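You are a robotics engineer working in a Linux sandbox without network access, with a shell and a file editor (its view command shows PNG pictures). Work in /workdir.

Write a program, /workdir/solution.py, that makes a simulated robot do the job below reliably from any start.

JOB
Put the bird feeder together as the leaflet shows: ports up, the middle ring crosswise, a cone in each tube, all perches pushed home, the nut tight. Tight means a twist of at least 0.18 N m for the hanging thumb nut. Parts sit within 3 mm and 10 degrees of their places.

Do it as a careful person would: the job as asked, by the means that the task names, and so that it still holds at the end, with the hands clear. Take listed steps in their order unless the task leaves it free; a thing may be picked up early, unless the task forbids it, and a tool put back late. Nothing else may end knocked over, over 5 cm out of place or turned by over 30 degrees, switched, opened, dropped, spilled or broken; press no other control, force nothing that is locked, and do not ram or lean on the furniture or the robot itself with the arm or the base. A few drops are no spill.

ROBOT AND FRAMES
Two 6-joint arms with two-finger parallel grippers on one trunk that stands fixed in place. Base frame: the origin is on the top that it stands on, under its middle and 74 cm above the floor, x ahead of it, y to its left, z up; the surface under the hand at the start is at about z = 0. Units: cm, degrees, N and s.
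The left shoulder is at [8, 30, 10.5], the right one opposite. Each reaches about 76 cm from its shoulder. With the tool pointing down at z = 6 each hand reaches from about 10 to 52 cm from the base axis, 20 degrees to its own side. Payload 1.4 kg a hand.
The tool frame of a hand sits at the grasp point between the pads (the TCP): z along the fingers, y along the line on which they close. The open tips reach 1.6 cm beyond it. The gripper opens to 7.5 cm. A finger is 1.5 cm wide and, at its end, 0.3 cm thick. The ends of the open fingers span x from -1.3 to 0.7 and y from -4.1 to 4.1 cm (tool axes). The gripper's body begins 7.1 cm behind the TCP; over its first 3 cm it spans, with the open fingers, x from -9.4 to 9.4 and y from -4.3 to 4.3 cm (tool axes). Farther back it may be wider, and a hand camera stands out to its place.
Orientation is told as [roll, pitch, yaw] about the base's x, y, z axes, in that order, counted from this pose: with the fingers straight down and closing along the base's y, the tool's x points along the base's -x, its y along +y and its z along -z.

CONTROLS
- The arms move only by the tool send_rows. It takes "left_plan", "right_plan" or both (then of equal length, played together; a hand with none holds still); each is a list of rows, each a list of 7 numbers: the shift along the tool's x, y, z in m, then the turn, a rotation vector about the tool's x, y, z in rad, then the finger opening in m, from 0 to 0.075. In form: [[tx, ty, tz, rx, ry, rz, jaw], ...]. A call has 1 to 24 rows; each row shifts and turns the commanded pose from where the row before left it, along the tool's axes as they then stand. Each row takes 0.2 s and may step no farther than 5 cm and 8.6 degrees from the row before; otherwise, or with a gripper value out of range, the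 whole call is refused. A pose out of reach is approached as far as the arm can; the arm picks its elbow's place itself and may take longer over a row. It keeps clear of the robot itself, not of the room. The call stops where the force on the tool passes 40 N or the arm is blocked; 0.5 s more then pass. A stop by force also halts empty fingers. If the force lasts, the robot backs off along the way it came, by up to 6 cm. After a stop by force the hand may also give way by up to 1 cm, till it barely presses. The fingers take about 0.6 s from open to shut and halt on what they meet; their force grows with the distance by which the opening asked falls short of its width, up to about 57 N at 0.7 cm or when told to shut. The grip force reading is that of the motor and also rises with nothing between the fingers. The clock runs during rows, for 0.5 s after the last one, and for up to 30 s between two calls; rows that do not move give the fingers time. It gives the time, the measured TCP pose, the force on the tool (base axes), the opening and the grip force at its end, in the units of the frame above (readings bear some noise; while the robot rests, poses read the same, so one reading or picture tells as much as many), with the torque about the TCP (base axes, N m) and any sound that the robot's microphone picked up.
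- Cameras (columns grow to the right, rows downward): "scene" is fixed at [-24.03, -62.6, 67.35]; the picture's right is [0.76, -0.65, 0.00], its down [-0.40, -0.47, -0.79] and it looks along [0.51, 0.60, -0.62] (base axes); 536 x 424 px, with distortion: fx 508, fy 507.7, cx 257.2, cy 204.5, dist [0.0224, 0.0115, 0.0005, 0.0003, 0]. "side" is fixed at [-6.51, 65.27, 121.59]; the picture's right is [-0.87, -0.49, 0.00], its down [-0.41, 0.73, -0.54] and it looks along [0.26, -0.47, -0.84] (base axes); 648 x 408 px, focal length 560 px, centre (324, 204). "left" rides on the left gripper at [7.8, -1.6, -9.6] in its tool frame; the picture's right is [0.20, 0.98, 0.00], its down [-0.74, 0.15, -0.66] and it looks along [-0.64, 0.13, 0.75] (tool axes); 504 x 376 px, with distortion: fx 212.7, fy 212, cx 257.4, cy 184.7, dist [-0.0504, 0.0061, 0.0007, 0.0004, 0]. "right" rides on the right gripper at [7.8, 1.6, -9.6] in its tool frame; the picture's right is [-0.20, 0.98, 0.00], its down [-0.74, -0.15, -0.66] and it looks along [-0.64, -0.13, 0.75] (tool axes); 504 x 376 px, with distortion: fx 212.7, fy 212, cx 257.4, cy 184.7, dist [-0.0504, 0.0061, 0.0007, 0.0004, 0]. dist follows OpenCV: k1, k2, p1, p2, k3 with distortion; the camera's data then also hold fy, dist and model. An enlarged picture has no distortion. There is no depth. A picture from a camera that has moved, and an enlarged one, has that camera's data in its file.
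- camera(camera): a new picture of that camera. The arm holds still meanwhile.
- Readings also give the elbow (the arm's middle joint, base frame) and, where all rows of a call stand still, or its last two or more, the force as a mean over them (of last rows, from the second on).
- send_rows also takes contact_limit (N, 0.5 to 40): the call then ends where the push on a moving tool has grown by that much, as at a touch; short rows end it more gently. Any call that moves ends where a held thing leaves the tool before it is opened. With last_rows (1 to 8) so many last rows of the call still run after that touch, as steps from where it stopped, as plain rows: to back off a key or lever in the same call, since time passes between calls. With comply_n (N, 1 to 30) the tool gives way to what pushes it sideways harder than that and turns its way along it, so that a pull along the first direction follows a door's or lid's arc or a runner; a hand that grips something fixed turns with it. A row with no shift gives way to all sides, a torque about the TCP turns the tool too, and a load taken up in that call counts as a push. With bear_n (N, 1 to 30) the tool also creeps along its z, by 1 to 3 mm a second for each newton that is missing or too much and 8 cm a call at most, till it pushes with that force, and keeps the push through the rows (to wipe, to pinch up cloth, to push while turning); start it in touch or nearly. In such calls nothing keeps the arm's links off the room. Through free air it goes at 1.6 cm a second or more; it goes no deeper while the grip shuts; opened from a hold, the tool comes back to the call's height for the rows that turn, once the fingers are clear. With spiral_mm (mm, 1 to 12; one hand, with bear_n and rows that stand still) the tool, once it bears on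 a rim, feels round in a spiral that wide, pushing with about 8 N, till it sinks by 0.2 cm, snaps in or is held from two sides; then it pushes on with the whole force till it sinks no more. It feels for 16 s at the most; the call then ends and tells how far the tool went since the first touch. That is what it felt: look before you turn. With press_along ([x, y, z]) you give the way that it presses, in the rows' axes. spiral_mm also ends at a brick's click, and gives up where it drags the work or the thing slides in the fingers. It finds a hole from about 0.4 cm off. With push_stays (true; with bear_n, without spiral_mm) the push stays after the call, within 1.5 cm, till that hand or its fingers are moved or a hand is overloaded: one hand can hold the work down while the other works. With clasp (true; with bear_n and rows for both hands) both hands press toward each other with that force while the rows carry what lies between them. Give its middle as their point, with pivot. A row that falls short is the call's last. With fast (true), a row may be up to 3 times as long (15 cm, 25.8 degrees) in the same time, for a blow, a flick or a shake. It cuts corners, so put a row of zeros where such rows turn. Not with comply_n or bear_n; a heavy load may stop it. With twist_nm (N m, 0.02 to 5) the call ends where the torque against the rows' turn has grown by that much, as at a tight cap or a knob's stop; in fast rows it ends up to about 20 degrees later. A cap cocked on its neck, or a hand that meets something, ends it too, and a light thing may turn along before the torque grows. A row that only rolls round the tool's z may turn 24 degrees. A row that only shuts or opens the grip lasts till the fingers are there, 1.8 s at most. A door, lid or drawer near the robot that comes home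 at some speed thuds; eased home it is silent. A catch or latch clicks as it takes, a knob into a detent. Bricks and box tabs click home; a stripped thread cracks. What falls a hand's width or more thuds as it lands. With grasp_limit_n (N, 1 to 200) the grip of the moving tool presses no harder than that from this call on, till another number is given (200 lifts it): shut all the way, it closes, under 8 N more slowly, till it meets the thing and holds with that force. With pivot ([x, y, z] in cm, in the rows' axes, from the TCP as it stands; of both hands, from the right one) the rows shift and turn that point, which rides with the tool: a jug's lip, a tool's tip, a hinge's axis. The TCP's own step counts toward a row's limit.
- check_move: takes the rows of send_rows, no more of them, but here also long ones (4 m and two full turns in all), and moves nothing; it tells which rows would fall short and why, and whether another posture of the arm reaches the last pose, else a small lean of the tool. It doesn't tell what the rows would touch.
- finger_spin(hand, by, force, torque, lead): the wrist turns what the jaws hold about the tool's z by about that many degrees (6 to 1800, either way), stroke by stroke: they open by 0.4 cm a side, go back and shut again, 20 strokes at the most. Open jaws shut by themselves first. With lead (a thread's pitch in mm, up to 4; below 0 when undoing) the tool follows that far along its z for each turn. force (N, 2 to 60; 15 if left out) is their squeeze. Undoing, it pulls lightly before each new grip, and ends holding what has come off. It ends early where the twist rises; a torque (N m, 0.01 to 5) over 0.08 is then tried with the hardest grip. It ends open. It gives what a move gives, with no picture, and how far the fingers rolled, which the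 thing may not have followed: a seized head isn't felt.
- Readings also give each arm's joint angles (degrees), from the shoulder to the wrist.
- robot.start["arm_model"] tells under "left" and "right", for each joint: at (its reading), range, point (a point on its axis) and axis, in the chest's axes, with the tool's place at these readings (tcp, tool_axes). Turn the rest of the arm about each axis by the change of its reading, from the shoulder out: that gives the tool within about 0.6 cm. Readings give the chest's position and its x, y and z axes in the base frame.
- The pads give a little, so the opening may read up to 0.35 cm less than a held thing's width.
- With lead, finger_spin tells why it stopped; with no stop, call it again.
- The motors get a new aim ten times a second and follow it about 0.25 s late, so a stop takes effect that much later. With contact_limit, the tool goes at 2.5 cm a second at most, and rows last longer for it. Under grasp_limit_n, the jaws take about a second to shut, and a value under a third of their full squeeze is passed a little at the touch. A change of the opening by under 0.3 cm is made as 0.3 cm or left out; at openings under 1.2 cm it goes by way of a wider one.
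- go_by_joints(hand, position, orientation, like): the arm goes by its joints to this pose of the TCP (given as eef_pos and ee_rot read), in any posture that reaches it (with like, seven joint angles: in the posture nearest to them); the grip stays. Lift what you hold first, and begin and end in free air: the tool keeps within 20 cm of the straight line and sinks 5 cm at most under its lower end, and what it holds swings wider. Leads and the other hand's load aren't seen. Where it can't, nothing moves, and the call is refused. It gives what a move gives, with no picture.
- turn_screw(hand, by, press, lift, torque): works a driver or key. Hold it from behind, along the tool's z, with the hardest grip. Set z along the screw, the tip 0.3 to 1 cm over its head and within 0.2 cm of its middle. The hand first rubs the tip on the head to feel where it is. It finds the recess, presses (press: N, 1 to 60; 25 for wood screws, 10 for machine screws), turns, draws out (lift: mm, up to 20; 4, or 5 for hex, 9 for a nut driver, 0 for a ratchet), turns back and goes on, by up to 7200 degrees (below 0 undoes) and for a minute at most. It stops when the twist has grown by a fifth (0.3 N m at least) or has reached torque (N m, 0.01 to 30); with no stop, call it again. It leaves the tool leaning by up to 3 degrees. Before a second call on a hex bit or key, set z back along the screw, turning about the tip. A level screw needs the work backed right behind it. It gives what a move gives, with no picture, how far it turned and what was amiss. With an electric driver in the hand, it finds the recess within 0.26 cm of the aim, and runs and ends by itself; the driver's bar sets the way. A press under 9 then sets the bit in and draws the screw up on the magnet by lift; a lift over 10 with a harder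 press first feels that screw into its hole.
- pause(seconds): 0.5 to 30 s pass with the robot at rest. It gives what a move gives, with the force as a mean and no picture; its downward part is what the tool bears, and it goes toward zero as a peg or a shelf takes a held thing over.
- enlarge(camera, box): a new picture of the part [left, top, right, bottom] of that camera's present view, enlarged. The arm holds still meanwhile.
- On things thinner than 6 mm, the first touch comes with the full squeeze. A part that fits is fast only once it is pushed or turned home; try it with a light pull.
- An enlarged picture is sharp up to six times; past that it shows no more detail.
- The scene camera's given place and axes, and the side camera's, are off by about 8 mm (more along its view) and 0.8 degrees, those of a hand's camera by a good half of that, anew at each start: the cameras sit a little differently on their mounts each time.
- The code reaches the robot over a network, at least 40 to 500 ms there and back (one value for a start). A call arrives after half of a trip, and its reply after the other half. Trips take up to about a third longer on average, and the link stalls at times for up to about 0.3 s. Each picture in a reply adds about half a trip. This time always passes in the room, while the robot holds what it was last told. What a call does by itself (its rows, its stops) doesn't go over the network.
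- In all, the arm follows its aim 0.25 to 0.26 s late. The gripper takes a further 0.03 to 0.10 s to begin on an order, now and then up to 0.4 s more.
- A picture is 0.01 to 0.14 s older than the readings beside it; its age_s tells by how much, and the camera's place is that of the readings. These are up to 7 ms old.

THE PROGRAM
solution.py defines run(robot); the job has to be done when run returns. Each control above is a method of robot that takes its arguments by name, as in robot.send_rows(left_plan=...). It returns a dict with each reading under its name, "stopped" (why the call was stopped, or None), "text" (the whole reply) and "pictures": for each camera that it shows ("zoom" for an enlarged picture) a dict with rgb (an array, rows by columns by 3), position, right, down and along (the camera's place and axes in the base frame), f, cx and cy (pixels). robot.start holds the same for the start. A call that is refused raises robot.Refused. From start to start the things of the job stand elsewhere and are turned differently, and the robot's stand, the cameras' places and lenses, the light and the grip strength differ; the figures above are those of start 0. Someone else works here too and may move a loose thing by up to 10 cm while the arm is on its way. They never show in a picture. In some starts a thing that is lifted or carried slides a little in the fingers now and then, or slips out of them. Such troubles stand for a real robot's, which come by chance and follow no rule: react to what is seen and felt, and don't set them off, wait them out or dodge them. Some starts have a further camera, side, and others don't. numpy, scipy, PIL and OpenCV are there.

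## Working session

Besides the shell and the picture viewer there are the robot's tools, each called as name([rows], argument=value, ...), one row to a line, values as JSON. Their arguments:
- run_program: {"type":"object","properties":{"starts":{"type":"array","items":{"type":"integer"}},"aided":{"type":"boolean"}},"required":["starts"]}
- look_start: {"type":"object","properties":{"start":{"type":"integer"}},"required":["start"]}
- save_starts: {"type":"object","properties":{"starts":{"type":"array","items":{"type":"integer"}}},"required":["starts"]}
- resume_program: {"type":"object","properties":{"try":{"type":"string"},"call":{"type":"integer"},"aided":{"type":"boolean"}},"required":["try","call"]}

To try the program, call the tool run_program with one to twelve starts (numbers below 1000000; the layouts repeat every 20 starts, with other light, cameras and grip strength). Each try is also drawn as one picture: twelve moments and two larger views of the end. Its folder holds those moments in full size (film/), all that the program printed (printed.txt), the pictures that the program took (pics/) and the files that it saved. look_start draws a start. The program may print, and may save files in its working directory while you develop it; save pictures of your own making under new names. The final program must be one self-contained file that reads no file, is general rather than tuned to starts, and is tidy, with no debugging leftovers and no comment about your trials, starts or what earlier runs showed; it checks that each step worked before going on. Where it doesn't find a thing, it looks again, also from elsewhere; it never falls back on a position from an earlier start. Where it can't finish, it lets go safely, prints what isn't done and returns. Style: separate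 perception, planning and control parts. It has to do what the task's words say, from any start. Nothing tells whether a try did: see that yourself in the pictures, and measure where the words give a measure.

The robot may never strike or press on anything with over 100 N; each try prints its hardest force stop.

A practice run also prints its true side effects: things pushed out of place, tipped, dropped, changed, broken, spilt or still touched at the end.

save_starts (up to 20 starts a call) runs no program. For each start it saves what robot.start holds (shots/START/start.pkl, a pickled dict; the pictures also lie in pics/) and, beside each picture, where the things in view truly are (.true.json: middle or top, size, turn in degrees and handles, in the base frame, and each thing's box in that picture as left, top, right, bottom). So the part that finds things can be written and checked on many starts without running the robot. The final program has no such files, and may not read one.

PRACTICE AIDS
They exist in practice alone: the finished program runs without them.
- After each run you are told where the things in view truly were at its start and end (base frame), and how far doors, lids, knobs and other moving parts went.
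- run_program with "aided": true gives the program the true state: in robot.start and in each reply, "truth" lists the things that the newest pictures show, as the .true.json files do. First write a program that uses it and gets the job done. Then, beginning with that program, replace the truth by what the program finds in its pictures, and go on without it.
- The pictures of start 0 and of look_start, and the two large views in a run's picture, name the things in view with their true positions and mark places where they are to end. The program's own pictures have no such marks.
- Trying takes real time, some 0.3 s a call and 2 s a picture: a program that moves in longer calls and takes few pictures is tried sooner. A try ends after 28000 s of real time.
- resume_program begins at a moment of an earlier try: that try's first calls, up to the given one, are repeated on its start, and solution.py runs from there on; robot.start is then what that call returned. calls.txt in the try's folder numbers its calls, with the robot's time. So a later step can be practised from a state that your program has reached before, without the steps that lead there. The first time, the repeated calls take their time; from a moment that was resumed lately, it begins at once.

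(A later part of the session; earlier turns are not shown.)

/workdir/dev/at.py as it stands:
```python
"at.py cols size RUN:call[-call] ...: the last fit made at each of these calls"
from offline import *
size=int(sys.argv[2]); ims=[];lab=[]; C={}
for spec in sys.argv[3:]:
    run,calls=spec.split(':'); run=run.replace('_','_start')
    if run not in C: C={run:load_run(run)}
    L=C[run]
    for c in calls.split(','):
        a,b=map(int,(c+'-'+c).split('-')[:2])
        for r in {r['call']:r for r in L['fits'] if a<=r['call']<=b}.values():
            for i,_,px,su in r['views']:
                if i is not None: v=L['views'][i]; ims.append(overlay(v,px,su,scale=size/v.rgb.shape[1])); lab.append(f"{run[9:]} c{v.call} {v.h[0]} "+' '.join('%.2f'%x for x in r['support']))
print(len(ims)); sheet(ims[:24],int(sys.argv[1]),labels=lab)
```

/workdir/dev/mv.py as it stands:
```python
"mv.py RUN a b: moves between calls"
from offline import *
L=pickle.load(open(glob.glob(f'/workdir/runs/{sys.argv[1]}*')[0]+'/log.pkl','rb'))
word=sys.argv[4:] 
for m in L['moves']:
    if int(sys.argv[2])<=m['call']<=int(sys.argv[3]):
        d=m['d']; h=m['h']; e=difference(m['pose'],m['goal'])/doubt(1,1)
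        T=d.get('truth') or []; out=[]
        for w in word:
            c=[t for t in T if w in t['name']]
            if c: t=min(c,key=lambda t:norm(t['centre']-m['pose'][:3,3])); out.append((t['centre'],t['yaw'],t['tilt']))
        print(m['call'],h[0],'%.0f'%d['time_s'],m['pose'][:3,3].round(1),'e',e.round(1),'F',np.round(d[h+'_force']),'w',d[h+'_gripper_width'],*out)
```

View /workdir/dev/m.png

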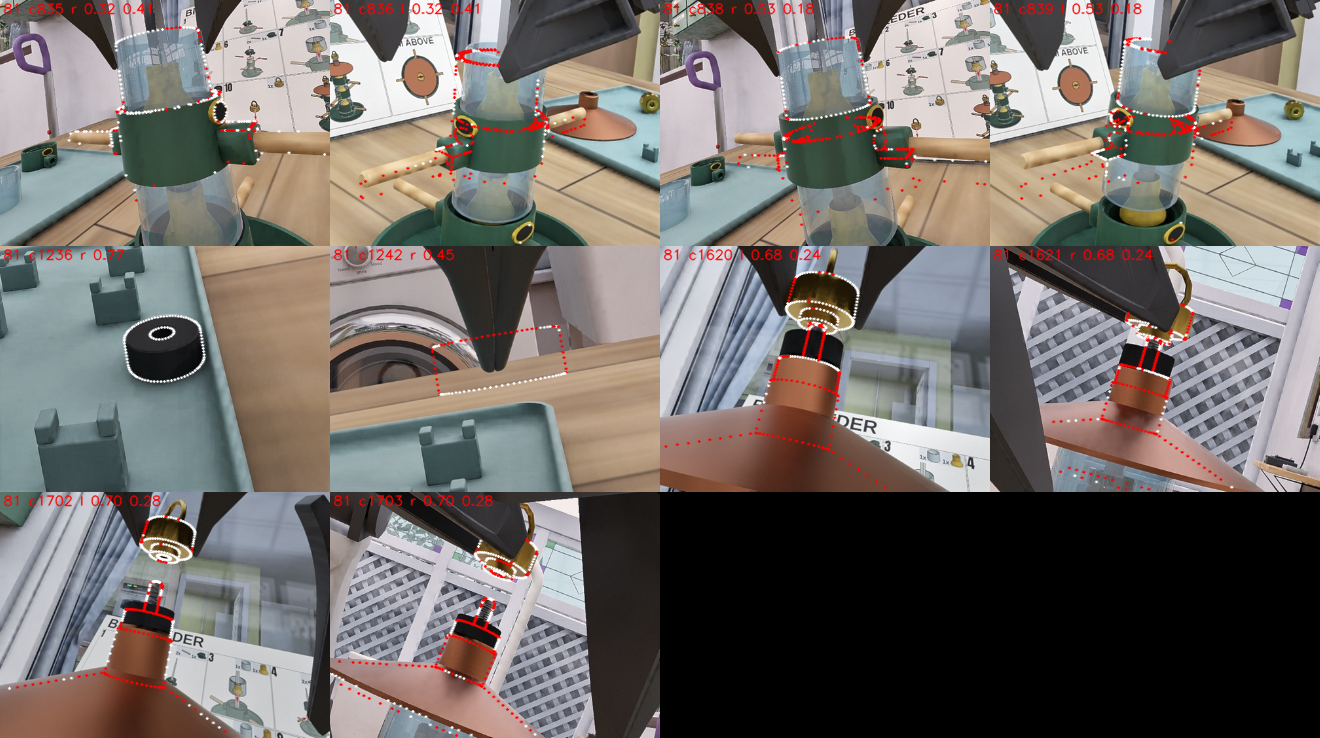

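```bash
cd /workdir
for s in 80 81 83 85 86 87 89 90 91; do echo "--- $s"; grep -A1 "seated" runs/027_start$s/dev.txt | grep -v "^--" | paste - - | sed 's/  */ /g; s/(. base[^)]*), //' | cut -c1-125 | grep -v "TRUE \[(' cone"; done
```

```text
--- 80
 seated [ 0.03 -0.02 -0.03] [ 0.07 -0.27] 0 [0.57 0.7 ]	 TRUE [(' ring', [31.2, -3.0, 3.5], 0.0, 0)]
 seated [ 0.07 -0.1 0.28] [0.22 0.33] 0 [0.6 0.62]	 TRUE [(' tube', [31.3, -3.2, 6.6], -174.0, 0), (' cone', [31.2, -3.1, 5.7
 seated [-0.02 0. 0. ] [-0.11 -0.11] -2 [0.64 0.63]	 TRUE [(' ring', [31.2, -3.1, 9.1], -92.0, 0), (' tube', [31.2, -3.1, 6.3
 seated [-0. -0.12 0.38] [ 0.54 -0.17] 0 [0.56 0.57]	 TRUE [(' tube', [31.3, -3.3, 12.3], 143.0, 0), (' cone', [31.3, -3.2, 1
 seated [-0.03 -0.08 0.01] [0.07 0.08] 2 [0.58 0.59]	 TRUE [(' ring', [31.3, -3.2, 14.7], 1.0, 0), (' tube', [31.3, -3.2, 11.
 seated [ 0.11 -0. 0.31] [0.54 0.58] 1 [0.51 0.55]	 TRUE [(' tube', [31.4, -3.2, 17.8], 154.0, 0), (' cone', [31.3, -3.3, 16.
 seated [0.04 0.03 0.05] [0.44 0.12] -1 [0.74 0.51]	 TRUE [(' tube', [31.3, -3.2, 17.5], 154.0, 0), (' cone', [31.3, -3.2, 16
 seated [0.02 0.06 0.09] [-0.27 -1.36] -1 [0.83 0.53]	 TRUE [(' tube', [31.3, -3.2, 17.5], 154.0, 0), (' cone', [31.3, -3.2, 
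 seated [ 0.02 0.01 -0.01] [-0.16 0.08] 0 [0.58 0.56]	 TRUE [(' tube', [31.3, -3.2, 17.5], 154.0, 0), (' cone', [31.3, -3.2, 
--- 81
 seated [ 0.03 -0.02 -0. ] [-0.03 -0.16] 0 [0.6 0.72]	 TRUE [(' ring', [31.0, -8.0, 3.5], 180.0, 0)]
 seated [ 0.07 -0.18 0.32] [0.37 0.05] 0 [0.57 0.64]	 TRUE [(' tube', [31.1, -8.3, 6.7], 150.0, 0), (' cone', [31.1, -8.2, 5.
 seated [ 0. -0.07 -0.02] [0. 0.01] 0 [0.68 0.69]	 TRUE [(' ring', [31.1, -8.1, 9.1], 90.0, 0), (' tube', [31.2, -8.3, 6.3], 
 seated [ 0.21 -0.25 0.31] [0.22 0.1 ] 0 [0.48 0.68]	 TRUE [(' tube', [31.2, -8.3, 12.2], -177.0, 0), (' cone', [31.2, -8.3, 
 seated [-0.09 -0.06 0.37] [0.6 0.28] 0 [0.61 0.64]	 stack [-0.04 0.01 0.1 0.11 0.2 -0.13] 0.60
 seated [-0.1 -0.06 0.35] [0.6 0.35] 0 [0.6 0.64]	 TRUE [(' tube', [31.0, -8.3, 12.2], -178.0, 0), (' cone', [31.1, -8.2, 11.
 seated [-0.02 0.04 0.04] [-0.09 0.01] 1 [0.69 0.68]	 TRUE [(' ring', [31.1, -8.3, 14.7], 180.0, 0), (' tube', [31.0, -8.3, 1
 seated [ 0.02 -0. 0.35] [0.08 1.13] -2 [0.64 0.63]	 TRUE [(' tube', [31.1, -8.3, 17.9], -80.0, 1), (' cone', [31.1, -8.3, 16
 seated [0.08 0.06 0.32] [0.33 0.07] 0 [0.72 0.6 ]	 TRUE [(' tube', [31.1, -8.3, 17.8], -81.0, 0), (' cone', [31.1, -8.3, 16.
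 seated [0.01 0.05 0.35] [-1.22 0.46] -1 [0.79 0.55]	 TRUE [(' tube', [31.1, -8.3, 17.8], -81.0, 0), (' cone', [31.1, -8.3, 1
--- 83
 seated [ 0. -0. -0.] [ 0.74 -0.22] 1 [0.55 0.7 ]	 TRUE [(' ring', [26.1, -2.9, 3.5], -2.0, 0)]
 seated [ 0.1 -0.07 0.3 ] [-0.12 -0.11] -1 [0.58 0.64]	 TRUE [(' tube', [26.2, -3.1, 6.6], -86.0, 0), (' cone', [26.1, -3.1, 
--- 85
 seated [ 0.01 0.03 -0.01] [ 0.39 -0.37] 0 [0.56 0.71]	 TRUE [(' ring', [26.3, -2.9, 3.5], 2.0, 0)]
 seated [-0.08 -0.05 0.34] [ 0.83 -0.62] -1 [0.54 0.63]	 TRUE [(' tube', [26.4, -3.2, 6.7], 152.0, 0), (' cone', [26.5, -3.1,
 seated [ 0.04 -0.02 -0.01] [ 0.12 -0.09] -1 [0.65 0.68]	 TRUE [(' ring', [26.6, -2.9, 9.1], -88.0, 0), (' tube', [26.6, -3.0
 seated [0.15 0.32 0.32] [ 0.39 -1.27] 0 [0.54 0.65]	 TRUE [(' tube', [26.8, -3.1, 12.2], -171.0, 0), (' cone', [26.7, -3.1, 
 seated [-0.02 -0. 0.35] [0.45 0.1 ] 0 [0.56 0.6 ]	 stack [-0.22 -0.2 0.06 -0.2 0.17 0.16] 0.51
 seated [ 0.15 -0.24 0.27] [0.05 0.13] -1 [0.56 0.65]	 TRUE [(' tube', [26.5, -3.4, 12.2], -171.0, 0), (' cone', [26.5, -3.3,
 seated [-0.05 -0.04 0.02] [-0.07 0.03] 0 [0.66 0.61]	 TRUE [(' ring', [26.7, -3.3, 14.7], -177.0, 0), (' tube', [26.7, -3.4,
 seated [ 0.05 -0.04 0.39] [ 1.16 -0.74] 0 [0.51 0.6 ]	 TRUE [(' tube', [26.9, -3.5, 17.8], -142.0, 0), (' cone', [26.8, -3.6
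 seated [0.05 0.01 0.11] [0.92 0.38] 0 [0.67 0.56]	 TRUE [(' tube', [26.8, -3.5, 17.6], -142.0, 1), (' cone', [26.8, -3.6, 16
 seated [-0.01 0.13 0.11] [ 1.08 -0.99] 1 [0.78 0.57]	 TRUE [(' tube', [26.8, -3.5, 17.6], -142.0, 1), (' cone', [26.8, -3.6,
--- 86
 seated [ 0.03 0.04 -0.01] [-0.17 -0.23] -1 [0.64 0.71]	 TRUE [(' ring', [25.9, -3.0, 3.5], 178.0, 0)]
 seated [-0.08 -0.09 0.33] [ 1.94 -1.05] 0 [0.58 0.65]	 TRUE [(' tube', [25.9, -3.2, 6.7], -89.0, 1), (' cone', [25.9, -3.1, 
 seated [-0. 0.03 -0.01] [ 0.02 -0.33] 0 [0.68 0.67]	 TRUE [(' ring', [25.9, -3.0, 9.1], -91.0, 0), (' tube', [25.9, -3.1, 6.
 seated [-0. -0.05 0.31] [ 1.22 -1.11] 0 [0.59 0.67]	 TRUE [(' tube', [26.0, -3.1, 12.2], 180.0, 1), (' cone', [25.9, -3.1, 1
 seated [ 0.01 -0.02 0.02] [-0.27 -0. ] 1 [0.69 0.62]	 TRUE [(' ring', [25.9, -3.0, 14.7], 179.0, 0), (' tube', [26.0, -3.1, 
 seated [-0.01 0.02 0.33] [ 0.54 -1.38] 1 [0.61 0.58]	 TRUE [(' tube', [25.9, -3.0, 17.8], -137.0, 0), (' cone', [25.9, -3.1,
 seated [-0.01 0.09 0.2 ] [0.9 0.15] 0 [0.67 0.58]	 TRUE [(' tube', [25.9, -3.0, 17.7], -137.0, 1), (' cone', [25.9, -3.0, 16
 seated [ 0.03 -0.25 0.37] [-2.39 0.71] 0 [0.65 0.51]	 TRUE [(' tube', [25.9, -3.0, 17.7], -137.0, 1), (' cone', [25.9, -3.0,
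 seated [ 0.04 -0.02 -0.07] [-3.72 -0.81] 0 [0.54 0.52]	 TRUE [(' tube', [25.9, -3.0, 17.7], -137.0, 1), (' cone', [25.9, -3.
--- 87
 seated [ 0.04 0.01 -0.02] [-0.05 -0.17] -1 [0.61 0.7 ]	 TRUE [(' ring', [31.2, -2.9, 3.5], -1.0, 0)]
 seated [-0. -0.03 0.31] [ 0.88 -0.31] 0 [0.62 0.66]	 TRUE [(' tube', [31.2, -3.0, 6.6], -169.0, 1), (' cone', [31.2, -3.0, 5
 seated [ 0.05 -0.07 -0.05] [-0.43 0.25] 1 [0.67 0.7 ]	 TRUE [(' ring', [31.4, -2.7, 9.1], -91.0, 0), (' tube', [31.4, -2.8, 
 seated [-0.04 -0.11 0.38] [ 0.44 -0.62] -1 [0.61 0.65]	 TRUE [(' tube', [31.4, -2.9, 12.3], 151.0, 0), (' cone', [31.4, -2.8
 seated [-0.04 -0.04 0.03] [-0.11 -0.4 ] 0 [0.69 0.65]	 TRUE [(' ring', [31.4, -2.7, 14.7], -2.0, 1), (' tube', [31.4, -2.7, 
 seated [-0.01 0.02 0.37] [ 0.27 -0.41] 0 [0.62 0.63]	 TRUE [(' tube', [31.4, -2.8, 17.8], -81.0, 0), (' cone', [31.4, -2.8, 
 seated [ 0.08 -0.02 0.19] [0.25 0.11] 0 [0.76 0.65]	 TRUE [(' tube', [31.4, -2.7, 17.7], -80.0, 0), (' cone', [31.4, -2.8, 1
 seated [-0.01 -0.06 0.11] [-4.6 2.96] 0 [0.72 0.52]	 TRUE [(' tube', [31.4, -2.7, 17.7], -80.0, 0), (' cone', [31.4, -2.8, 1
--- 89
 seated [ 0.02 -0. -0.01] [0.23 0.15] 0 [0.6 0.73]	 TRUE [(' ring', [31.1, -8.0, 3.5], 178.0, 0)]
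 seated [ 0.09 -0.05 0.32] [-0.49 0.4 ] 0 [0.6 0.63]	 TRUE [(' tube', [31.2, -8.1, 6.7], -165.0, 1), (' cone', [31.2, -8.1, 5
 seated [-0.03 -0.04 -0.01] [-0.23 0.01] 0 [0.67 0.68]	 TRUE [(' ring', [31.2, -8.2, 9.1], 89.0, 0), (' tube', [31.2, -8.2, 6
 seated [ 0.05 -0.08 0.34] [ 0.59 -0.23] 0 [0.59 0.67]	 TRUE [(' tube', [31.2, -8.3, 12.2], -75.0, 0), (' cone', [31.2, -8.2,
 seated [0. 0.04 0. ] [-0.26 -0.04] 0 [0.69 0.63]	 TRUE [(' ring', [31.2, -8.2, 14.7], 178.0, 0), (' tube', [31.2, -8.2, 11.9
 seated [-0.11 -0.21 0.3 ] [4.03 5.59] -1 [0.41 0.62]	 TRUE [(' tube', [31.2, -8.2, 17.8], -72.0, 2), (' cone', [31.2, -8.1, 
 seated [-0.11 -0.06 0.33] [ 6.08 -0.05] 0 [0.69 0.64]	 stack [ 0.21 -0.05 -0.02 0.15 0.21 0.24] 0.62
 seated [-0.08 -0.04 0.31] [5.96 0.13] 0 [0.67 0.65]	 TRUE [(' tube', [31.3, -8.2, 17.8], -70.0, 5), (' cone', [31.2, -8.2, 1
 seated [-0.1 -0.01 0.3 ] [5.16 0.08] 0 [0.69 0.58]	 stack [-0.19 0.28 0.16 -0.25 0.23 0.15] 0.56
 seated [-0.1 -0.01 0.3 ] [ 5.3 -0.03] 0 [0.69 0.58]	 TRUE [(' tube', [31.3, -8.2, 17.8], -71.0, 4), (' cone', [31.2, -8.1, 1
 seated [0.19 0.11 0.27] [4.87 6.69] 0 [0.49 0.51]	 TRUE [(' tube', [31.1, -8.1, 17.7], -68.0, 11), (' cone', [31.2, -8.1, 16
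 seated [-0.23 0.1 0.26] [6.14 5.04] 0 [0.56 0.59]	 TRUE [(' tube', [30.9, -8.0, 17.7], -68.0, 15), (' cone', [30.8, -8.1, 16
 seated [-0.38 -0.25 0.28] [12.23 8.09] -2 [0.63 0.64]	 stack [-0.28 0.31 0.14 -0.25 0.27 0.04] 0.54
 seated [-0.37 -0.26 0.28] [12.16 8.08] -2 [0.63 0.65]	 TRUE [(' tube', [30.7, -8.0, 17.7], -68.0, 15), (' cone', [30.7, -8.1
 seated [-0.12 -0.46 0.22] [12.36 8.84] -1 [0.58 0.59]	 stack [ 0.2 -0.15 0.15 0.17 -0.05 -0.03] 0.59
 seated [-0.11 -0.46 0.21] [12.48 8.77] -1 [0.58 0.58]	 TRUE [(' tube', [30.7, -7.9, 17.7], -67.0, 15), (' cone', [30.7, -8.0
--- 90
 seated [ 0.01 0.05 -0.03] [-0.18 -0.44] 0 [0.54 0.63]	 TRUE [(' ring', [25.5, -6.0, 3.5], 1.0, 0)]
 seated [ 0.06 -0.02 0.32] [ 0.13 -0.7 ] 0 [0.57 0.61]	 TRUE [(' tube', [25.6, -6.2, 6.6], 141.0, 0), (' cone', [25.6, -6.2, 
--- 91
 seated [ 0.01 -0.01 -0.01] [0.16 0.48] 2 [0.55 0.69]	 TRUE [(' ring', [31.2, -8.0, 3.5], 0.0, 0)]
 seated [ 0.1 -0.01 0.3 ] [-0.22 -0.58] 0 [0.63 0.65]	 TRUE [(' tube', [31.3, -8.1, 6.7], -164.0, 1), (' cone', [31.2, -8.0, 
 seated [-0.01 -0.06 0.01] [-0.67 -0. ] 0 [0.67 0.7 ]	 TRUE [(' ring', [31.3, -8.1, 9.1], 91.0, 1), (' tube', [31.2, -8.1, 6.
 seated [0.34 0.15 0.35] [ 0.63 -0.87] 0 [0.57 0.65]	 TRUE [(' tube', [31.4, -8.2, 12.3], 155.0, 0), (' cone', [31.3, -8.1, 1
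 seated [-0.01 -0.13 0.45] [1.59 3.25] 1 [0.46 0.67]	 stack [-0.09 0.18 0.13 -0.55 0.45 0.02] 0.59
 seated [0.06 0. 0.56] [0.61 0.22] 2 [0.35 0.66]	 TRUE [(' tube', [31.3, -8.2, 12.3], 155.0, 0), (' cone', [31.2, -8.2, 12.0]
 seated [ 0.05 -0.08 0.32] [ 0. -0.18] 0 [0.64 0.75]	 stack [-0.07 -0.18 -0.03 -0.04 0.38 -0. ] 0.56
 seated [ 0.06 -0.06 0.32] [ 0.08 -0.2 ] 0 [0.64 0.75]	 TRUE [(' tube', [31.3, -8.2, 12.3], 155.0, 0), (' cone', [31.2, -8.2,
 seated [-0.06 -0.04 0.01] [-0.04 0.03] -1 [0.7 0.65]	 TRUE [(' ring', [31.3, -8.1, 14.7], 179.0, 0), (' tube', [31.3, -8.2, 
 seated [0.05 0.03 0.37] [-0.27 -0.56] -1 [0.62 0.64]	 TRUE [(' tube', [31.3, -8.2, 17.9], -76.0, 1), (' cone', [31.3, -8.2, 
 seated [ 0.09 0.03 -0. ] [0.35 0.14] 0 [0.66 0.62]	 TRUE [(' tube', [31.3, -8.2, 17.5], -75.0, 0), (' cone', [31.3, -8.1, 16
 seated [ 0.06 -0.07 0.05] [-2.1 1.1] 0 [0.8 0.68]	 TRUE [(' tube', [31.3, -8.2, 17.5], -75.0, 0), (' cone', [31.3, -8.1, 16.
```

```bash
cd /workdir; cat src/17_parts.py
```

```text
# ======================================================================================
# The parts of the kit and the hand
# ======================================================================================

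SOCKET_HEIGHT, SOCKET_MOUTH, SOCKET_DEPTH = 0.93, 4.3, 1.45
PERCH_LENGTH = 6.4
ROD_TOP, ROD_SHOULDER, BOSS_TOP, DISH_RADIUS = 24.7, 20.93, 2.0, 7.08
NUT_START, NUT_SEAT = 23.85, 23.2      # where the thread takes the nut, and where it ends up
RECESS = 0.6                            # how deep a tube sits in a ring
TRAY_FLOOR, TRAY_RIM = 0.4, 1.0
OPEN = 7.5


@dataclass(eq=False)
class Kind:
    """A sort of part. Its frame has z along its axis and the origin in the middle of its foot."""
    name: str
    shape: Shape
    colour: tuple                       # least and most (hue, saturation, value)
    proof: float                        # the share of its edges that has to show for it to be there
    width: float = 0.0                  # where the fingers take it
    grip: float = 0.0                   # height of the finger tips over its foot
    bite: float = 0.0                   # how far they reach past its axis
    squeeze: float = 25                 # N
    tilts: tuple = (57.5,)              # of the hand that brings it down the rod
    bore: float = 0.0                   # height over its foot at which its hole begins
    press: float = 1.5                  # N with which it is set on its seat
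    rise: float = 0.2                   # how high over its seat it may stand when it is let go
    period: int = 1                     # turned by so many degrees about its axis, it looks the same
    rests: tuple = (np.eye(4),)         # the ways in which it may lie on a level, the usual one first

    @property
    def height(self):
        return self.shape.faces[..., 2].max()

    @property
    def radius(self):
        return self.shape.faces[..., 1].max()

    @property
    def middle(self):
        return self.height / 2 * Z

    @property
    def span(self):
        return max(self.radius, self.height / 2)

    @cached_property
    def points(self):
        return np.r_[self.shape.sample(int(2 * self.shape.areas.sum())), self.shape.marks[::12]]

    def joined(self, other, pose, **changes):
        """What it becomes with another part fitted in that pose."""
        return replace(self, shape=self.shape.joined(other.shape, pose), **changes)


def ring_shape():
    ring = Shape(lathe([(2.64, 0), (2.85, 0), (2.85, 3), (2.64, 3), (2.64, 2.4), (2.2, 2.4),
                        (2.2, 0.6), (2.64, 0.6), (2.64, 0)]),
                 square_bar([(0.44, 0.6), (0.79, 0.6), (0.79, 2.4), (0.44, 2.4), (0.44, 0.6)]))
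    side = Shape(square_bar([(0.67, 2.7), (0.67, 4.27), (0, 4.27)]) - SOCKET_HEIGHT * X, spacing=0.06)
    side = side.joined(Shape(lathe([(0.42, 4.28), (0, 4.28)], 20) - SOCKET_HEIGHT * X,
                             lathe([(1, 2.92), (0, 2.92)], 20) * [0.47, 0.77, 1] - 2.27 * X))
    return ring.joined(side, turn(Y, 90)).joined(side, turn(Z, 180) @ turn(Y, 90))


def socket_pose(side, depth):
    """A perch that is so deep in a ring's socket (side 0 or 180), in the ring's frame."""
    return turn(Z, side) @ shift((SOCKET_MOUTH - depth, 0, SOCKET_HEIGHT)) @ turn(Y, 90)


def on_side(length, height, lean=90):
    """The pose of a part that lies on its side with its middle so high over the origin."""
    return shift(height * Z) @ turn(Y, lean) @ shift(-length / 2 * Z)


GREEN = (115, 0.26, 0.05), (179, 1, 0.62)
BASE = Kind("base", Shape(
    lathe([(0, 0), (6.5, 0), (DISH_RADIUS, 1.6), (6.77, 1.6), (6.27, 0.4), (2.84, 0.4),
           (2.84, BOSS_TOP), (2.5, BOSS_TOP), (2.5, 2.47), (0, 2.47)], 40),
    square_bar([(0.38, 2.47), (0.38, ROD_SHOULDER), (0.2, 21.72)]), spacing=0.2).joined(Shape(
        lathe([(0.29, 21.3), (0.29, 24.56), (0.18, ROD_TOP), (0, ROD_TOP)], 16), spacing=0.07)),
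    GREEN, 0.3, period=90)
PERCH = Kind("perch", Shape(lathe([(0, 0), (0.29, 0), (0.4, 0.11), (0.4, PERCH_LENGTH - 0.11),
                                   (0.29, PERCH_LENGTH), (0, PERCH_LENGTH)], 16)),
             ((20, 0.1, 0.48), (70, 0.6, 1)), 0.58, width=0.8, squeeze=200,
             rests=(on_side(PERCH_LENGTH, 1.6), on_side(PERCH_LENGTH, 0.4)))
PERCH_END = Shape(lathe([(0.4, PERCH_LENGTH - 0.4), (0.4, PERCH_LENGTH - 0.11), (0.29, PERCH_LENGTH),
                         (0, PERCH_LENGTH)], 16), spacing=0.04)
PERCH_STUB = PERCH.shape.only(PERCH.shape.marks[:, 2] > SOCKET_DEPTH + 0.2)
RING = Kind("ring", ring_shape(), ((80, 0.2, 0.05), GREEN[1]), 0.33, width=5.7, grip=1.95,
            bore=RECESS, press=12, period=180)
HALF_RING = RING.joined(PERCH, socket_pose(180, SOCKET_DEPTH), period=360)
FULL_RING = HALF_RING.joined(PERCH, socket_pose(0, SOCKET_DEPTH), period=180)
RINGS = (RING, HALF_RING, FULL_RING)    # with no perch, with one, with both
CONE = Kind("cone", Shape(lathe([(0.61, 0), (1.5, 0), (1.5, 0.22), (0.94, 1.1), (0.94, 2.6),
                                 (0.61, 2.6), (0.61, 0)])),
            ((42, 0.44, 0.45), (68, 1, 1)), 0.45, width=1.9, grip=1.85, squeeze=20,
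            rests=(np.eye(4), on_side(2.6, 1.22, 103)))
TUBE = Kind("tube", Shape(lathe([(2.22, 0), (2.49, 0), (2.49, 3.8), (2.22, 3.8), (2.22, 0)])),
            ((0, 0, 0), (360, 1, 1)), 0.29, width=5.0, grip=2.5, squeeze=15, tilts=(60,), rise=0.47,
            rests=(np.eye(4), on_side(3.8, 2.5)))
ROOF = Kind("roof", Shape(lathe([(0.6, RECESS), (2.64, RECESS), (2.64, 0), (6.26, 0), (6.26, 0.2), (1.2, 2),
                                 (1.2, 3.6), (0.6, 3.6), (0.6, RECESS)], 40), spacing=0.3),
            ((3, 0.38, 0.2), (27, 1, 1)), 0.45, width=2.4, grip=2.3, squeeze=30, tilts=(40, 47, 54),
            bore=RECESS, press=12)
WASHER = Kind("washer", Shape(lathe([(0.35, 0), (1.08, 0), (1.1, 0.02), (1.1, 0.78), (1.08, 0.8), (0.35, 0.8),
                                     (0.35, 0)], 24), spacing=0.1),
              ((0, 0, 0), (360, 0.4, 0.33)), 0.45, width=2.15, grip=0.15, squeeze=12, tilts=(38, 45), rise=0.4)
NUT = Kind("nut", Shape(lathe([(0.33, 0), (0.72, 0), (0.72, 0.4), (1.3, 0.4), (1.3, 1.6),
                               (0.33, 1.6), (0.33, 0)]), spacing=0.15),
           ((35, 0.41, 0.15), (85, 1, 1)), 0.35, width=2.7, grip=0.35, bite=0.45, tilts=(45, 60, 70, 80),
           rise=0.4, rests=(np.eye(4), on_side(1.6, 1.31)))
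LOOP = Shape(loft([[((0.88 + 0.13 * np.cos(b)) * np.cos(a), 0.13 * np.sin(b), 2.17 + (1.08 + 0.13 * np.cos(b)) * np.sin(a))
                    for b in np.radians(range(0, 360, 36))] for a in np.radians(range(-20, 201, 20))]))

# All loose parts, the plainest to see first.
KIT = [ROOF] + 3 * [RING] + 3 * [CONE] + 6 * [PERCH] + [NUT, WASHER] + 3 * [TUBE]

# The leaflet: what goes on the rod, the height of its foot there, and how it is turned.
LEAFLET = [step for tier in range(3) for step in ((FULL_RING, 2.0 + 5.6 * tier, 90 * tier),
                                                  (CONE, 4.4 + 5.6 * tier, 0),
                                                  (TUBE, 4.4 + 5.6 * tier, 0))]
LEAFLET += [(ROOF, 18.8, 0), (WASHER, 22.4, 0), (NUT, NUT_START, 0)]


def pieces_of(kind):
    """The parts of the kit that such a thing is made of."""
    return [RING] + RINGS.index(kind) * [PERCH] if kind in RINGS else [kind]


@dataclass(eq=False)
class Part:
    kind: Kind
    pose: np.ndarray                    # in the room, or in the hand that carries it
    carrier: object = None
    origin: np.ndarray = None           # where it was last picked up,
    taken_by: np.ndarray = None         # and where the hand was then

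    @property
    def place(self):
        return self.pose if self.carrier is None else self.carrier.place @ self.pose

    @place.setter
    def place(self, place):
        self.pose = place if self.carrier is None else inverse(self.carrier.place) @ place

    @property
    def middle(self):
        return transform(self.place, self.kind.middle)

    @property
    def points(self):
        return transform(self.place, self.kind.points)

    @property
    def rest(self):
        """The way in which it lay when it was picked up."""
        return min(self.kind.rests, key=lambda rest: abs(rest[2, 2] - self.origin[2, 2]))

    def reset_in_hand(self):
        """Takes it to sit as it was grasped, midway between the fingers."""
        pose = inverse(self.taken_by) @ self.origin
        self.pose = shift(-transform(pose, self.kind.middle)[1] * Y) @ pose

    def surroundings(self, margin):
        """Points that lie about so far round its body."""
        points = self.kind.points - self.kind.middle
        points = points[norm(points[:, :2], axis=1) < self.kind.radius + 2]
        return transform(self.place, self.kind.middle + points + margin * unit(points))


class Scene:
    """What is known of the room."""

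    def __init__(self, arms, base):
        self.arms, self.base = arms, base
        self.parts = [base]
        self.mounted, self.stack = [], BASE     # the kinds on the rod, and what they make with the base
        self.trays = []                 # the corners of each, anticlockwise
        self.leaflet = None             # points on its board, once that is found
        self.fixtures = None            # points on all that stands about and is no part

    @property
    def lost(self):
        """How many parts of each kind there are whose places aren't known."""
        known = self.mounted + [part.kind for part in self.parts]
        return Counter(KIT) - Counter(piece for kind in known for piece in pieces_of(kind))

    def lose(self, part):
        self.parts = [other for other in self.parts if other is not part]

    def pile(self, kind, seat, rise):
        """Notes a part on the rod, which stands so high over its seat till the next presses it down."""
        self.base.kind = self.stack.joined(kind, shift(rise * Z) @ seat, period=180)
        self.stack = self.stack.joined(kind, seat)
        self.mounted.append(kind)

    def held_by(self, arm):
        return next((part for part in self.parts if part.carrier is arm), None)

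    def inside_trays(self, points):
        """How far each point is inside a tray's outline."""
        depth = np.full(len(points), -99.0)
        for corners in self.trays:
            inward = unit(np.roll(corners, -1, 0) - corners)[:, ::-1] * [-1, 1]
            depth = np.maximum(depth, (points[:, :2] @ inward.T - np.sum(corners * inward, 1)).min(1))
        return depth

    def level(self, points):
        return TRAY_FLOOR * (self.inside_trays(points) > 0)

    def rested(self, kind, pose):
        """The nearest pose in which such a part lies still."""
        middle = transform(pose, kind.middle)
        spot, options = middle * (1, 1, 0) + self.level(middle[None]) * Z, []
        for rest in kind.rests:
            along = 0 if abs(rest[2, 2]) > 0.99 else 2
            options.append(shift(spot) @ turn(Z, heading(pose[:3, along]) - heading(rest[:3, along])) @ rest)
        return min(options, key=lambda option: norm(option[:3, 2:] - pose[:3, 2:]))

    def tray_points(self):
        """Points on the trays' rims and on the forks in which the perches lie."""
        rims = [np.linspace((*a, TRAY_RIM - 0.1), (*b, TRAY_RIM - 0.1), 60)
                for corners in self.trays for a, b in zip(corners, np.roll(corners, 1, 0))]
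        forks = list(itertools.product((-2.6, -2.2, 2.2, 2.6), (-0.65, 0.65), (-0.9, -0.1)))
        return np.concatenate([np.zeros((0, 3))] + rims + [
            transform(shift(part.middle) @ turn(Z, heading(part.place[:3, 2])), forks)
            for part in self.parts if part.kind is PERCH and part.middle[2] > 1.5])

    def vacant(self, point, room):
        """Whether the point is that far from all known parts, and not under the leaflet."""
        for part in self.parts:
            x, y, z = transform(inverse(part.place), point) - part.kind.middle
            outside = max(np.hypot(x, y) - part.kind.radius, abs(z) - part.kind.height / 2)
            if min(outside, norm(part.points - point, axis=1).min() - 0.5) < room:
                return False
        return norm((self.leaflet - point)[:, :2], axis=1).min() > room + 1.5


FINGER = blocks([(-9.5, 0.6, 0.53, 2.39, -6.15), (-9.5, 0.6, 0.45, 2.39, -5.0),
                 (-5.25, 0.6, 0.33, 1.66, -3.15), (-3.15, 0.58, 0.18, 0.8, -1.0),
                 (-0.68, 0.56, 0.0, 0.34, 1.58)])
FINGERS = {1: Shape(FINGER, spacing=0.15), -1: Shape(FINGER[:, ::-1] * [1, -1, 1], spacing=0.15)}
FINGER_TIPS = 1.3 * Z
FINGER_GREY = 64
PALM_EDGE = np.array([-9.4, 0, -6.2])
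PALM = Shape(blocks([(-4.4, -4.4, 0, 0, -20), (-7.3, -1.5, -2.9, 2.9, -20), (-9.4, 0.7, -4.3, 4.3, -9),
                     (-9.4, 0.7, -4.3, 4.3, -6.2), (-4.4, -4.4, 0, 0, -6.2)]))


def hand_shapes(tool, opening):
    """The (shape, pose) that make up a hand."""
    return [(finger, tool @ shift(side * opening / 2 * Y)) for side, finger in FINGERS.items()] + [
        (PALM, tool)]
```

```bash
cd /workdir
grep -n -B22 "^!! 723" runs/027_start83/dev.txt | grep -v climb | head -26 | cut -c1-130; echo; grep -n -B26 "^!! 759" runs/027_start85/dev.txt | grep -v "climb\|relate" | cut -c1-130; cd dev; python3 at.py 6 220 027_83:680-700,720-722 027_85:715-724,756-758
```

```text
173-      relate [0.12 0.24 0.24] 1.38 [0.54 0.61] [-0.01  0.04 -0.01  0.21  0.03  0.25]
174-   rel [-0.02  0.05 25.19] [-0.13 -0.33]
175-      relate [ 0.12 -0.12 -0.24] 1.35 [0.58 0.67] [ 0.    0.13  0.03  3.83 -0.36  0.13]
176-   rel [ 0.13 -0.66 23.22] [-0.46 -2.87]
177-      relate [0.12 0.24 0.12] 1.54 [0.55 0.61] [-0.   -0.12 -0.02 -3.01  0.2  -0.13]
178-   rel [-0.03  0.15 25.06] [0.35 3.09]
179-      relate [ 0.24 -0.6  -0.12] 1.39 [0.51 0.58] [ 0.    0.04  0.02  0.72 -0.17 -0.13]
180-   rel [ 0.12 -0.76 22.99] [ 0.35 -0.95]
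181-      relate [ 0.12 -0.24  0.12] 1.43 [0.57 0.64] [-0.   -0.01 -0.03 -0.33  0.24  0.18]
182-   rel [-0.01 -0.36 25.04] [0.63 0.18]
183-      relate [0.12 0.48 0.24] 1.36 [0.53 0.52] [-0.01 -0.    0.01 -0.26  0.05 -0.26]
184-   rel [-0.1   0.5  25.48] [0.24 0.13]
185-      relate [0.24 0.6  0.24] 1.5 [0.56 0.57] [ 0.01  0.01 -0.01  0.15  0.06  0.1 ]
186-   rel [ 0.06 -0.13 25.13] [ 0.17 -0.27]
187-      relate [0.24 0.   0.  ] 1.55 [0.63 0.6 ] [ 0.    0.02 -0.01  0.19  0.02  0.22]
188-   rel [ 0.   -0.62 22.96] [ 0.02 -0.15]
189-      relate [0.24 0.12 0.12] 1.5 [0.53 0.64] [-0.01 -0.03 -0.01 -0.54  0.04 -0.11]
190-   rel [-0.04 -0.35 24.95] [0.18 0.6 ]
191-      relate [0.24 0.12 0.12] 1.54 [0.56 0.6 ] [ 0.01 -0.02  0.01 -0.17 -0.08 -0.01]
192-   rel [-0.02  0.08 25.15] [-0.15 -0.08]
193-      relate [ 0.12 -0.12  0.  ] 1.41 [0.59 0.66] [-0.    0.66  0.07 13.4  -0.68  0.59]
194-   rel [ 0.16 -0.25 24.03] [ -1.82 -11.61]
195:!! 723 the ring didn't go over the rod
196-== call 723 trouble t=1073 real 2132
198:!! 723 no room to set the ring down
199-== call 723 trouble t=1073 real 2136

193-   held cone [ 0.14 -0.    0.01 -0.59  1.39 -0.07] 0.89/0.70 1.76
194-   palm 1.54
196-   rel [ 0.12  0.39 26.18] [-0.09 -0.46]
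198-   rel [ 0.07  0.12 25.11] [ 0.03 -0.05]
200-   rel [-0.62 -0.52 24.19] [0.02 0.06]
202-   rel [ 0.01 -0.11 25.72] [-0.14  0.32]
204-   rel [-0.07 -1.07 23.71] [ 0.57 -0.56]
206-   rel [ 0.06 -0.18 24.86] [-0.3  0.3]
208-   rel [-0.74 -0.46 24.12] [ 0.18 -0.1 ]
210-   rel [ 0.06  0.05 25.44] [-0.27  0.14]
212-   rel [ 0.03 -1.14 24.05] [ 0.14 -0.01]
214-   rel [-0.6  -0.52 24.83] [-0.15  0.18]
216-   rel [ 0.62  0.37 25.56] [ 0.06 -0.29]
218-   rel [-0.74 -0.37 24.85] [ 0.18 -0.19]
219:!! 759 the cone didn't go over the rod
20
```

View /workdir/dev/m.png

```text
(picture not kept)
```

```bash
cd /workdir
grep -n -B7 "^!! \(823\|1488\|1673\|1726\|1799\)" runs/027_start85/dev.txt | grep -v "climb lookout\|relate" | cut -c1-130; cd dev; python3 mv.py 027_start85 1667 1674 | cut -c1-150;  python3 mv.py 027_start85 1794 1799 | cut -c1-150; python3 at.py 5 260 027_85:823,1655-1670,1715-1722,1790-1796
```

```text
230-   yaw [27.72 -1.99  0.08] 0.5 []
231-   ways 36 1.0 right 54
232-   handiest left 0.73 -54
233-   lying cone [-0.02  0.03 -0.04 -0.09  0.18  3.2 ] 0.81/0.67
234-   held cone [ 0.01 -0.02 -0.1  -0.23  0.19 -0.43] 0.90/0.69 1.8
236-   stack [-0.27  0.4   0.04 -0.31 -0.26  0.08] 0.24
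237:!! 823 the base isn't where it was
--
472-   resting [(-158, 0.72, 0.51), (22, 0.66, 0.14)]
473-   ways 153 1.0 right 54
474-   handiest right 0.26 54
475-   lying nut [-0.36  0.31 -0.35  0.05 -0.13 -0.2 ] 0.75/0.86
476-   [1486] right stopped in row 4 (right hand): the held thing left the tool; the commanded pose is now the measured one
477:!! 1488 the right arm was stopped: stopped in row 4 (right hand): the held thing left the tool; the commanded pose is now the 
--
489-   resting [(-161, 0.77, 0.46), (19, 0.57, 0.15)]
490-   ways 153 0.99 right 54
491-   handiest right 0.0 54
492-   lying nut [-0.27  0.19  0.01  0.03 -0.09  0.18] 0.82/0.85
493-   width 3.36
494:!! 1673 the fingers missed the nut
--
504-   resting [(-162, 0.8, 0.47), (18, 0.58, 0.12)]
505-   ways 153 1.0 right 54
506-   handiest right 0.0 54
507-   lying nut [-0.17  0.24 -0.04  0.01 -0.05  0.35] 0.80/0.79
508-   width 3.12
509:!! 1726 the fingers missed the nut
--
541-   resting [(62, 0.71, 0.41), (-118, 0.59, 0.24)]
542-   ways 153 0.99 left -54
543-   handiest right 0.74 54
544-   lying nut [ 0.03 -0.14  0.02 -0.08  0.04  0.33] 0.72/0.63
545-   [1798] right stopped in row 1 (right hand): the force on the tool passed its limit at 44 N (the readings are from after the
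546:!! 1799 the right arm was stopped: stopped in row 1 (right hand): the force on the tool passed its limit at 44 N (the readings
1667 r 2108 [ 36.9 -47.8   6.7] e [-0.  -0.  -0.  -0.1 -0.1 -0.2] F [-4.  2. -2.] w 5.12
1668 r 2109 [ 36.9 -47.8   2.7] e [ 0.   0.   0.5 -0.2 -0.2  0. ] F [-0.  1. 13.] w 4.4
1669 r 2110 [ 36.9 -47.8   2.7] e [ 0.  -0.   0.5 -0.2 -0.4  0. ] F [ 5. -2. 18.] w 4.4
1670 r 2111 [ 36.7 -47.8   2.1] e [-0.1  0.  -0.2 -0.   0.1 -0.1] F [-0.  1.  8.] w 4.4
1671 r 2117 [ 36.6 -47.6   2.1] e [-0.3  0.2 -0.2  0.5  0.4 -1.6] F [ 4. -1.  9.] w 3.36
1672 r 2118 [ 36.8 -47.7   2.1] e [-0.1  0.1 -0.2 -0.   0.3 -1. ] F [-2.  2.  8.] w 4.48
1673 r 2120 [ 36.8 -47.8   6.3] e [-0.   0.  -0.5  0.2  0.3 -0.3] F [ 0.  0. -2.] w 4.48
1674 l 2121 [39.6 30.  13.4] e [ 0.1 -0.1  0.   0.2  0.1 -0.5] F [ 0. -0.  0.] w 7.48
1794 r 2320 [ 23.7 -29.6   7.2] e [ 0.1  0.  -0.1 -0.1 -0.1  0. ] F [-3. -2. -2.] w 7.48
1796 r 2321 [ 23.6 -29.8   7.3] e [-0.  -0.1  0.  -0.2  0.2 -0.1] F [2. 1. 0.] w 5.36
1797 r 2323 [ 23.3 -30.4   3.7] e [-0.3 -0.7  0.9 -2.1  0.4  0.2] F [ 3.  7. 28.] w 4.64
1798 r 2324 [ 23.2 -30.7   4.1] e [0. 0. 0. 0. 0. 0.] F [-0.  2. 12.] w 4.68
1799 r 2326 [ 23.8 -29.5   6.9] e [ 0.1  0.3 -0.5  1.3  0.3 -0.1] F [-1.  0. -2.] w 4.68
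10
```

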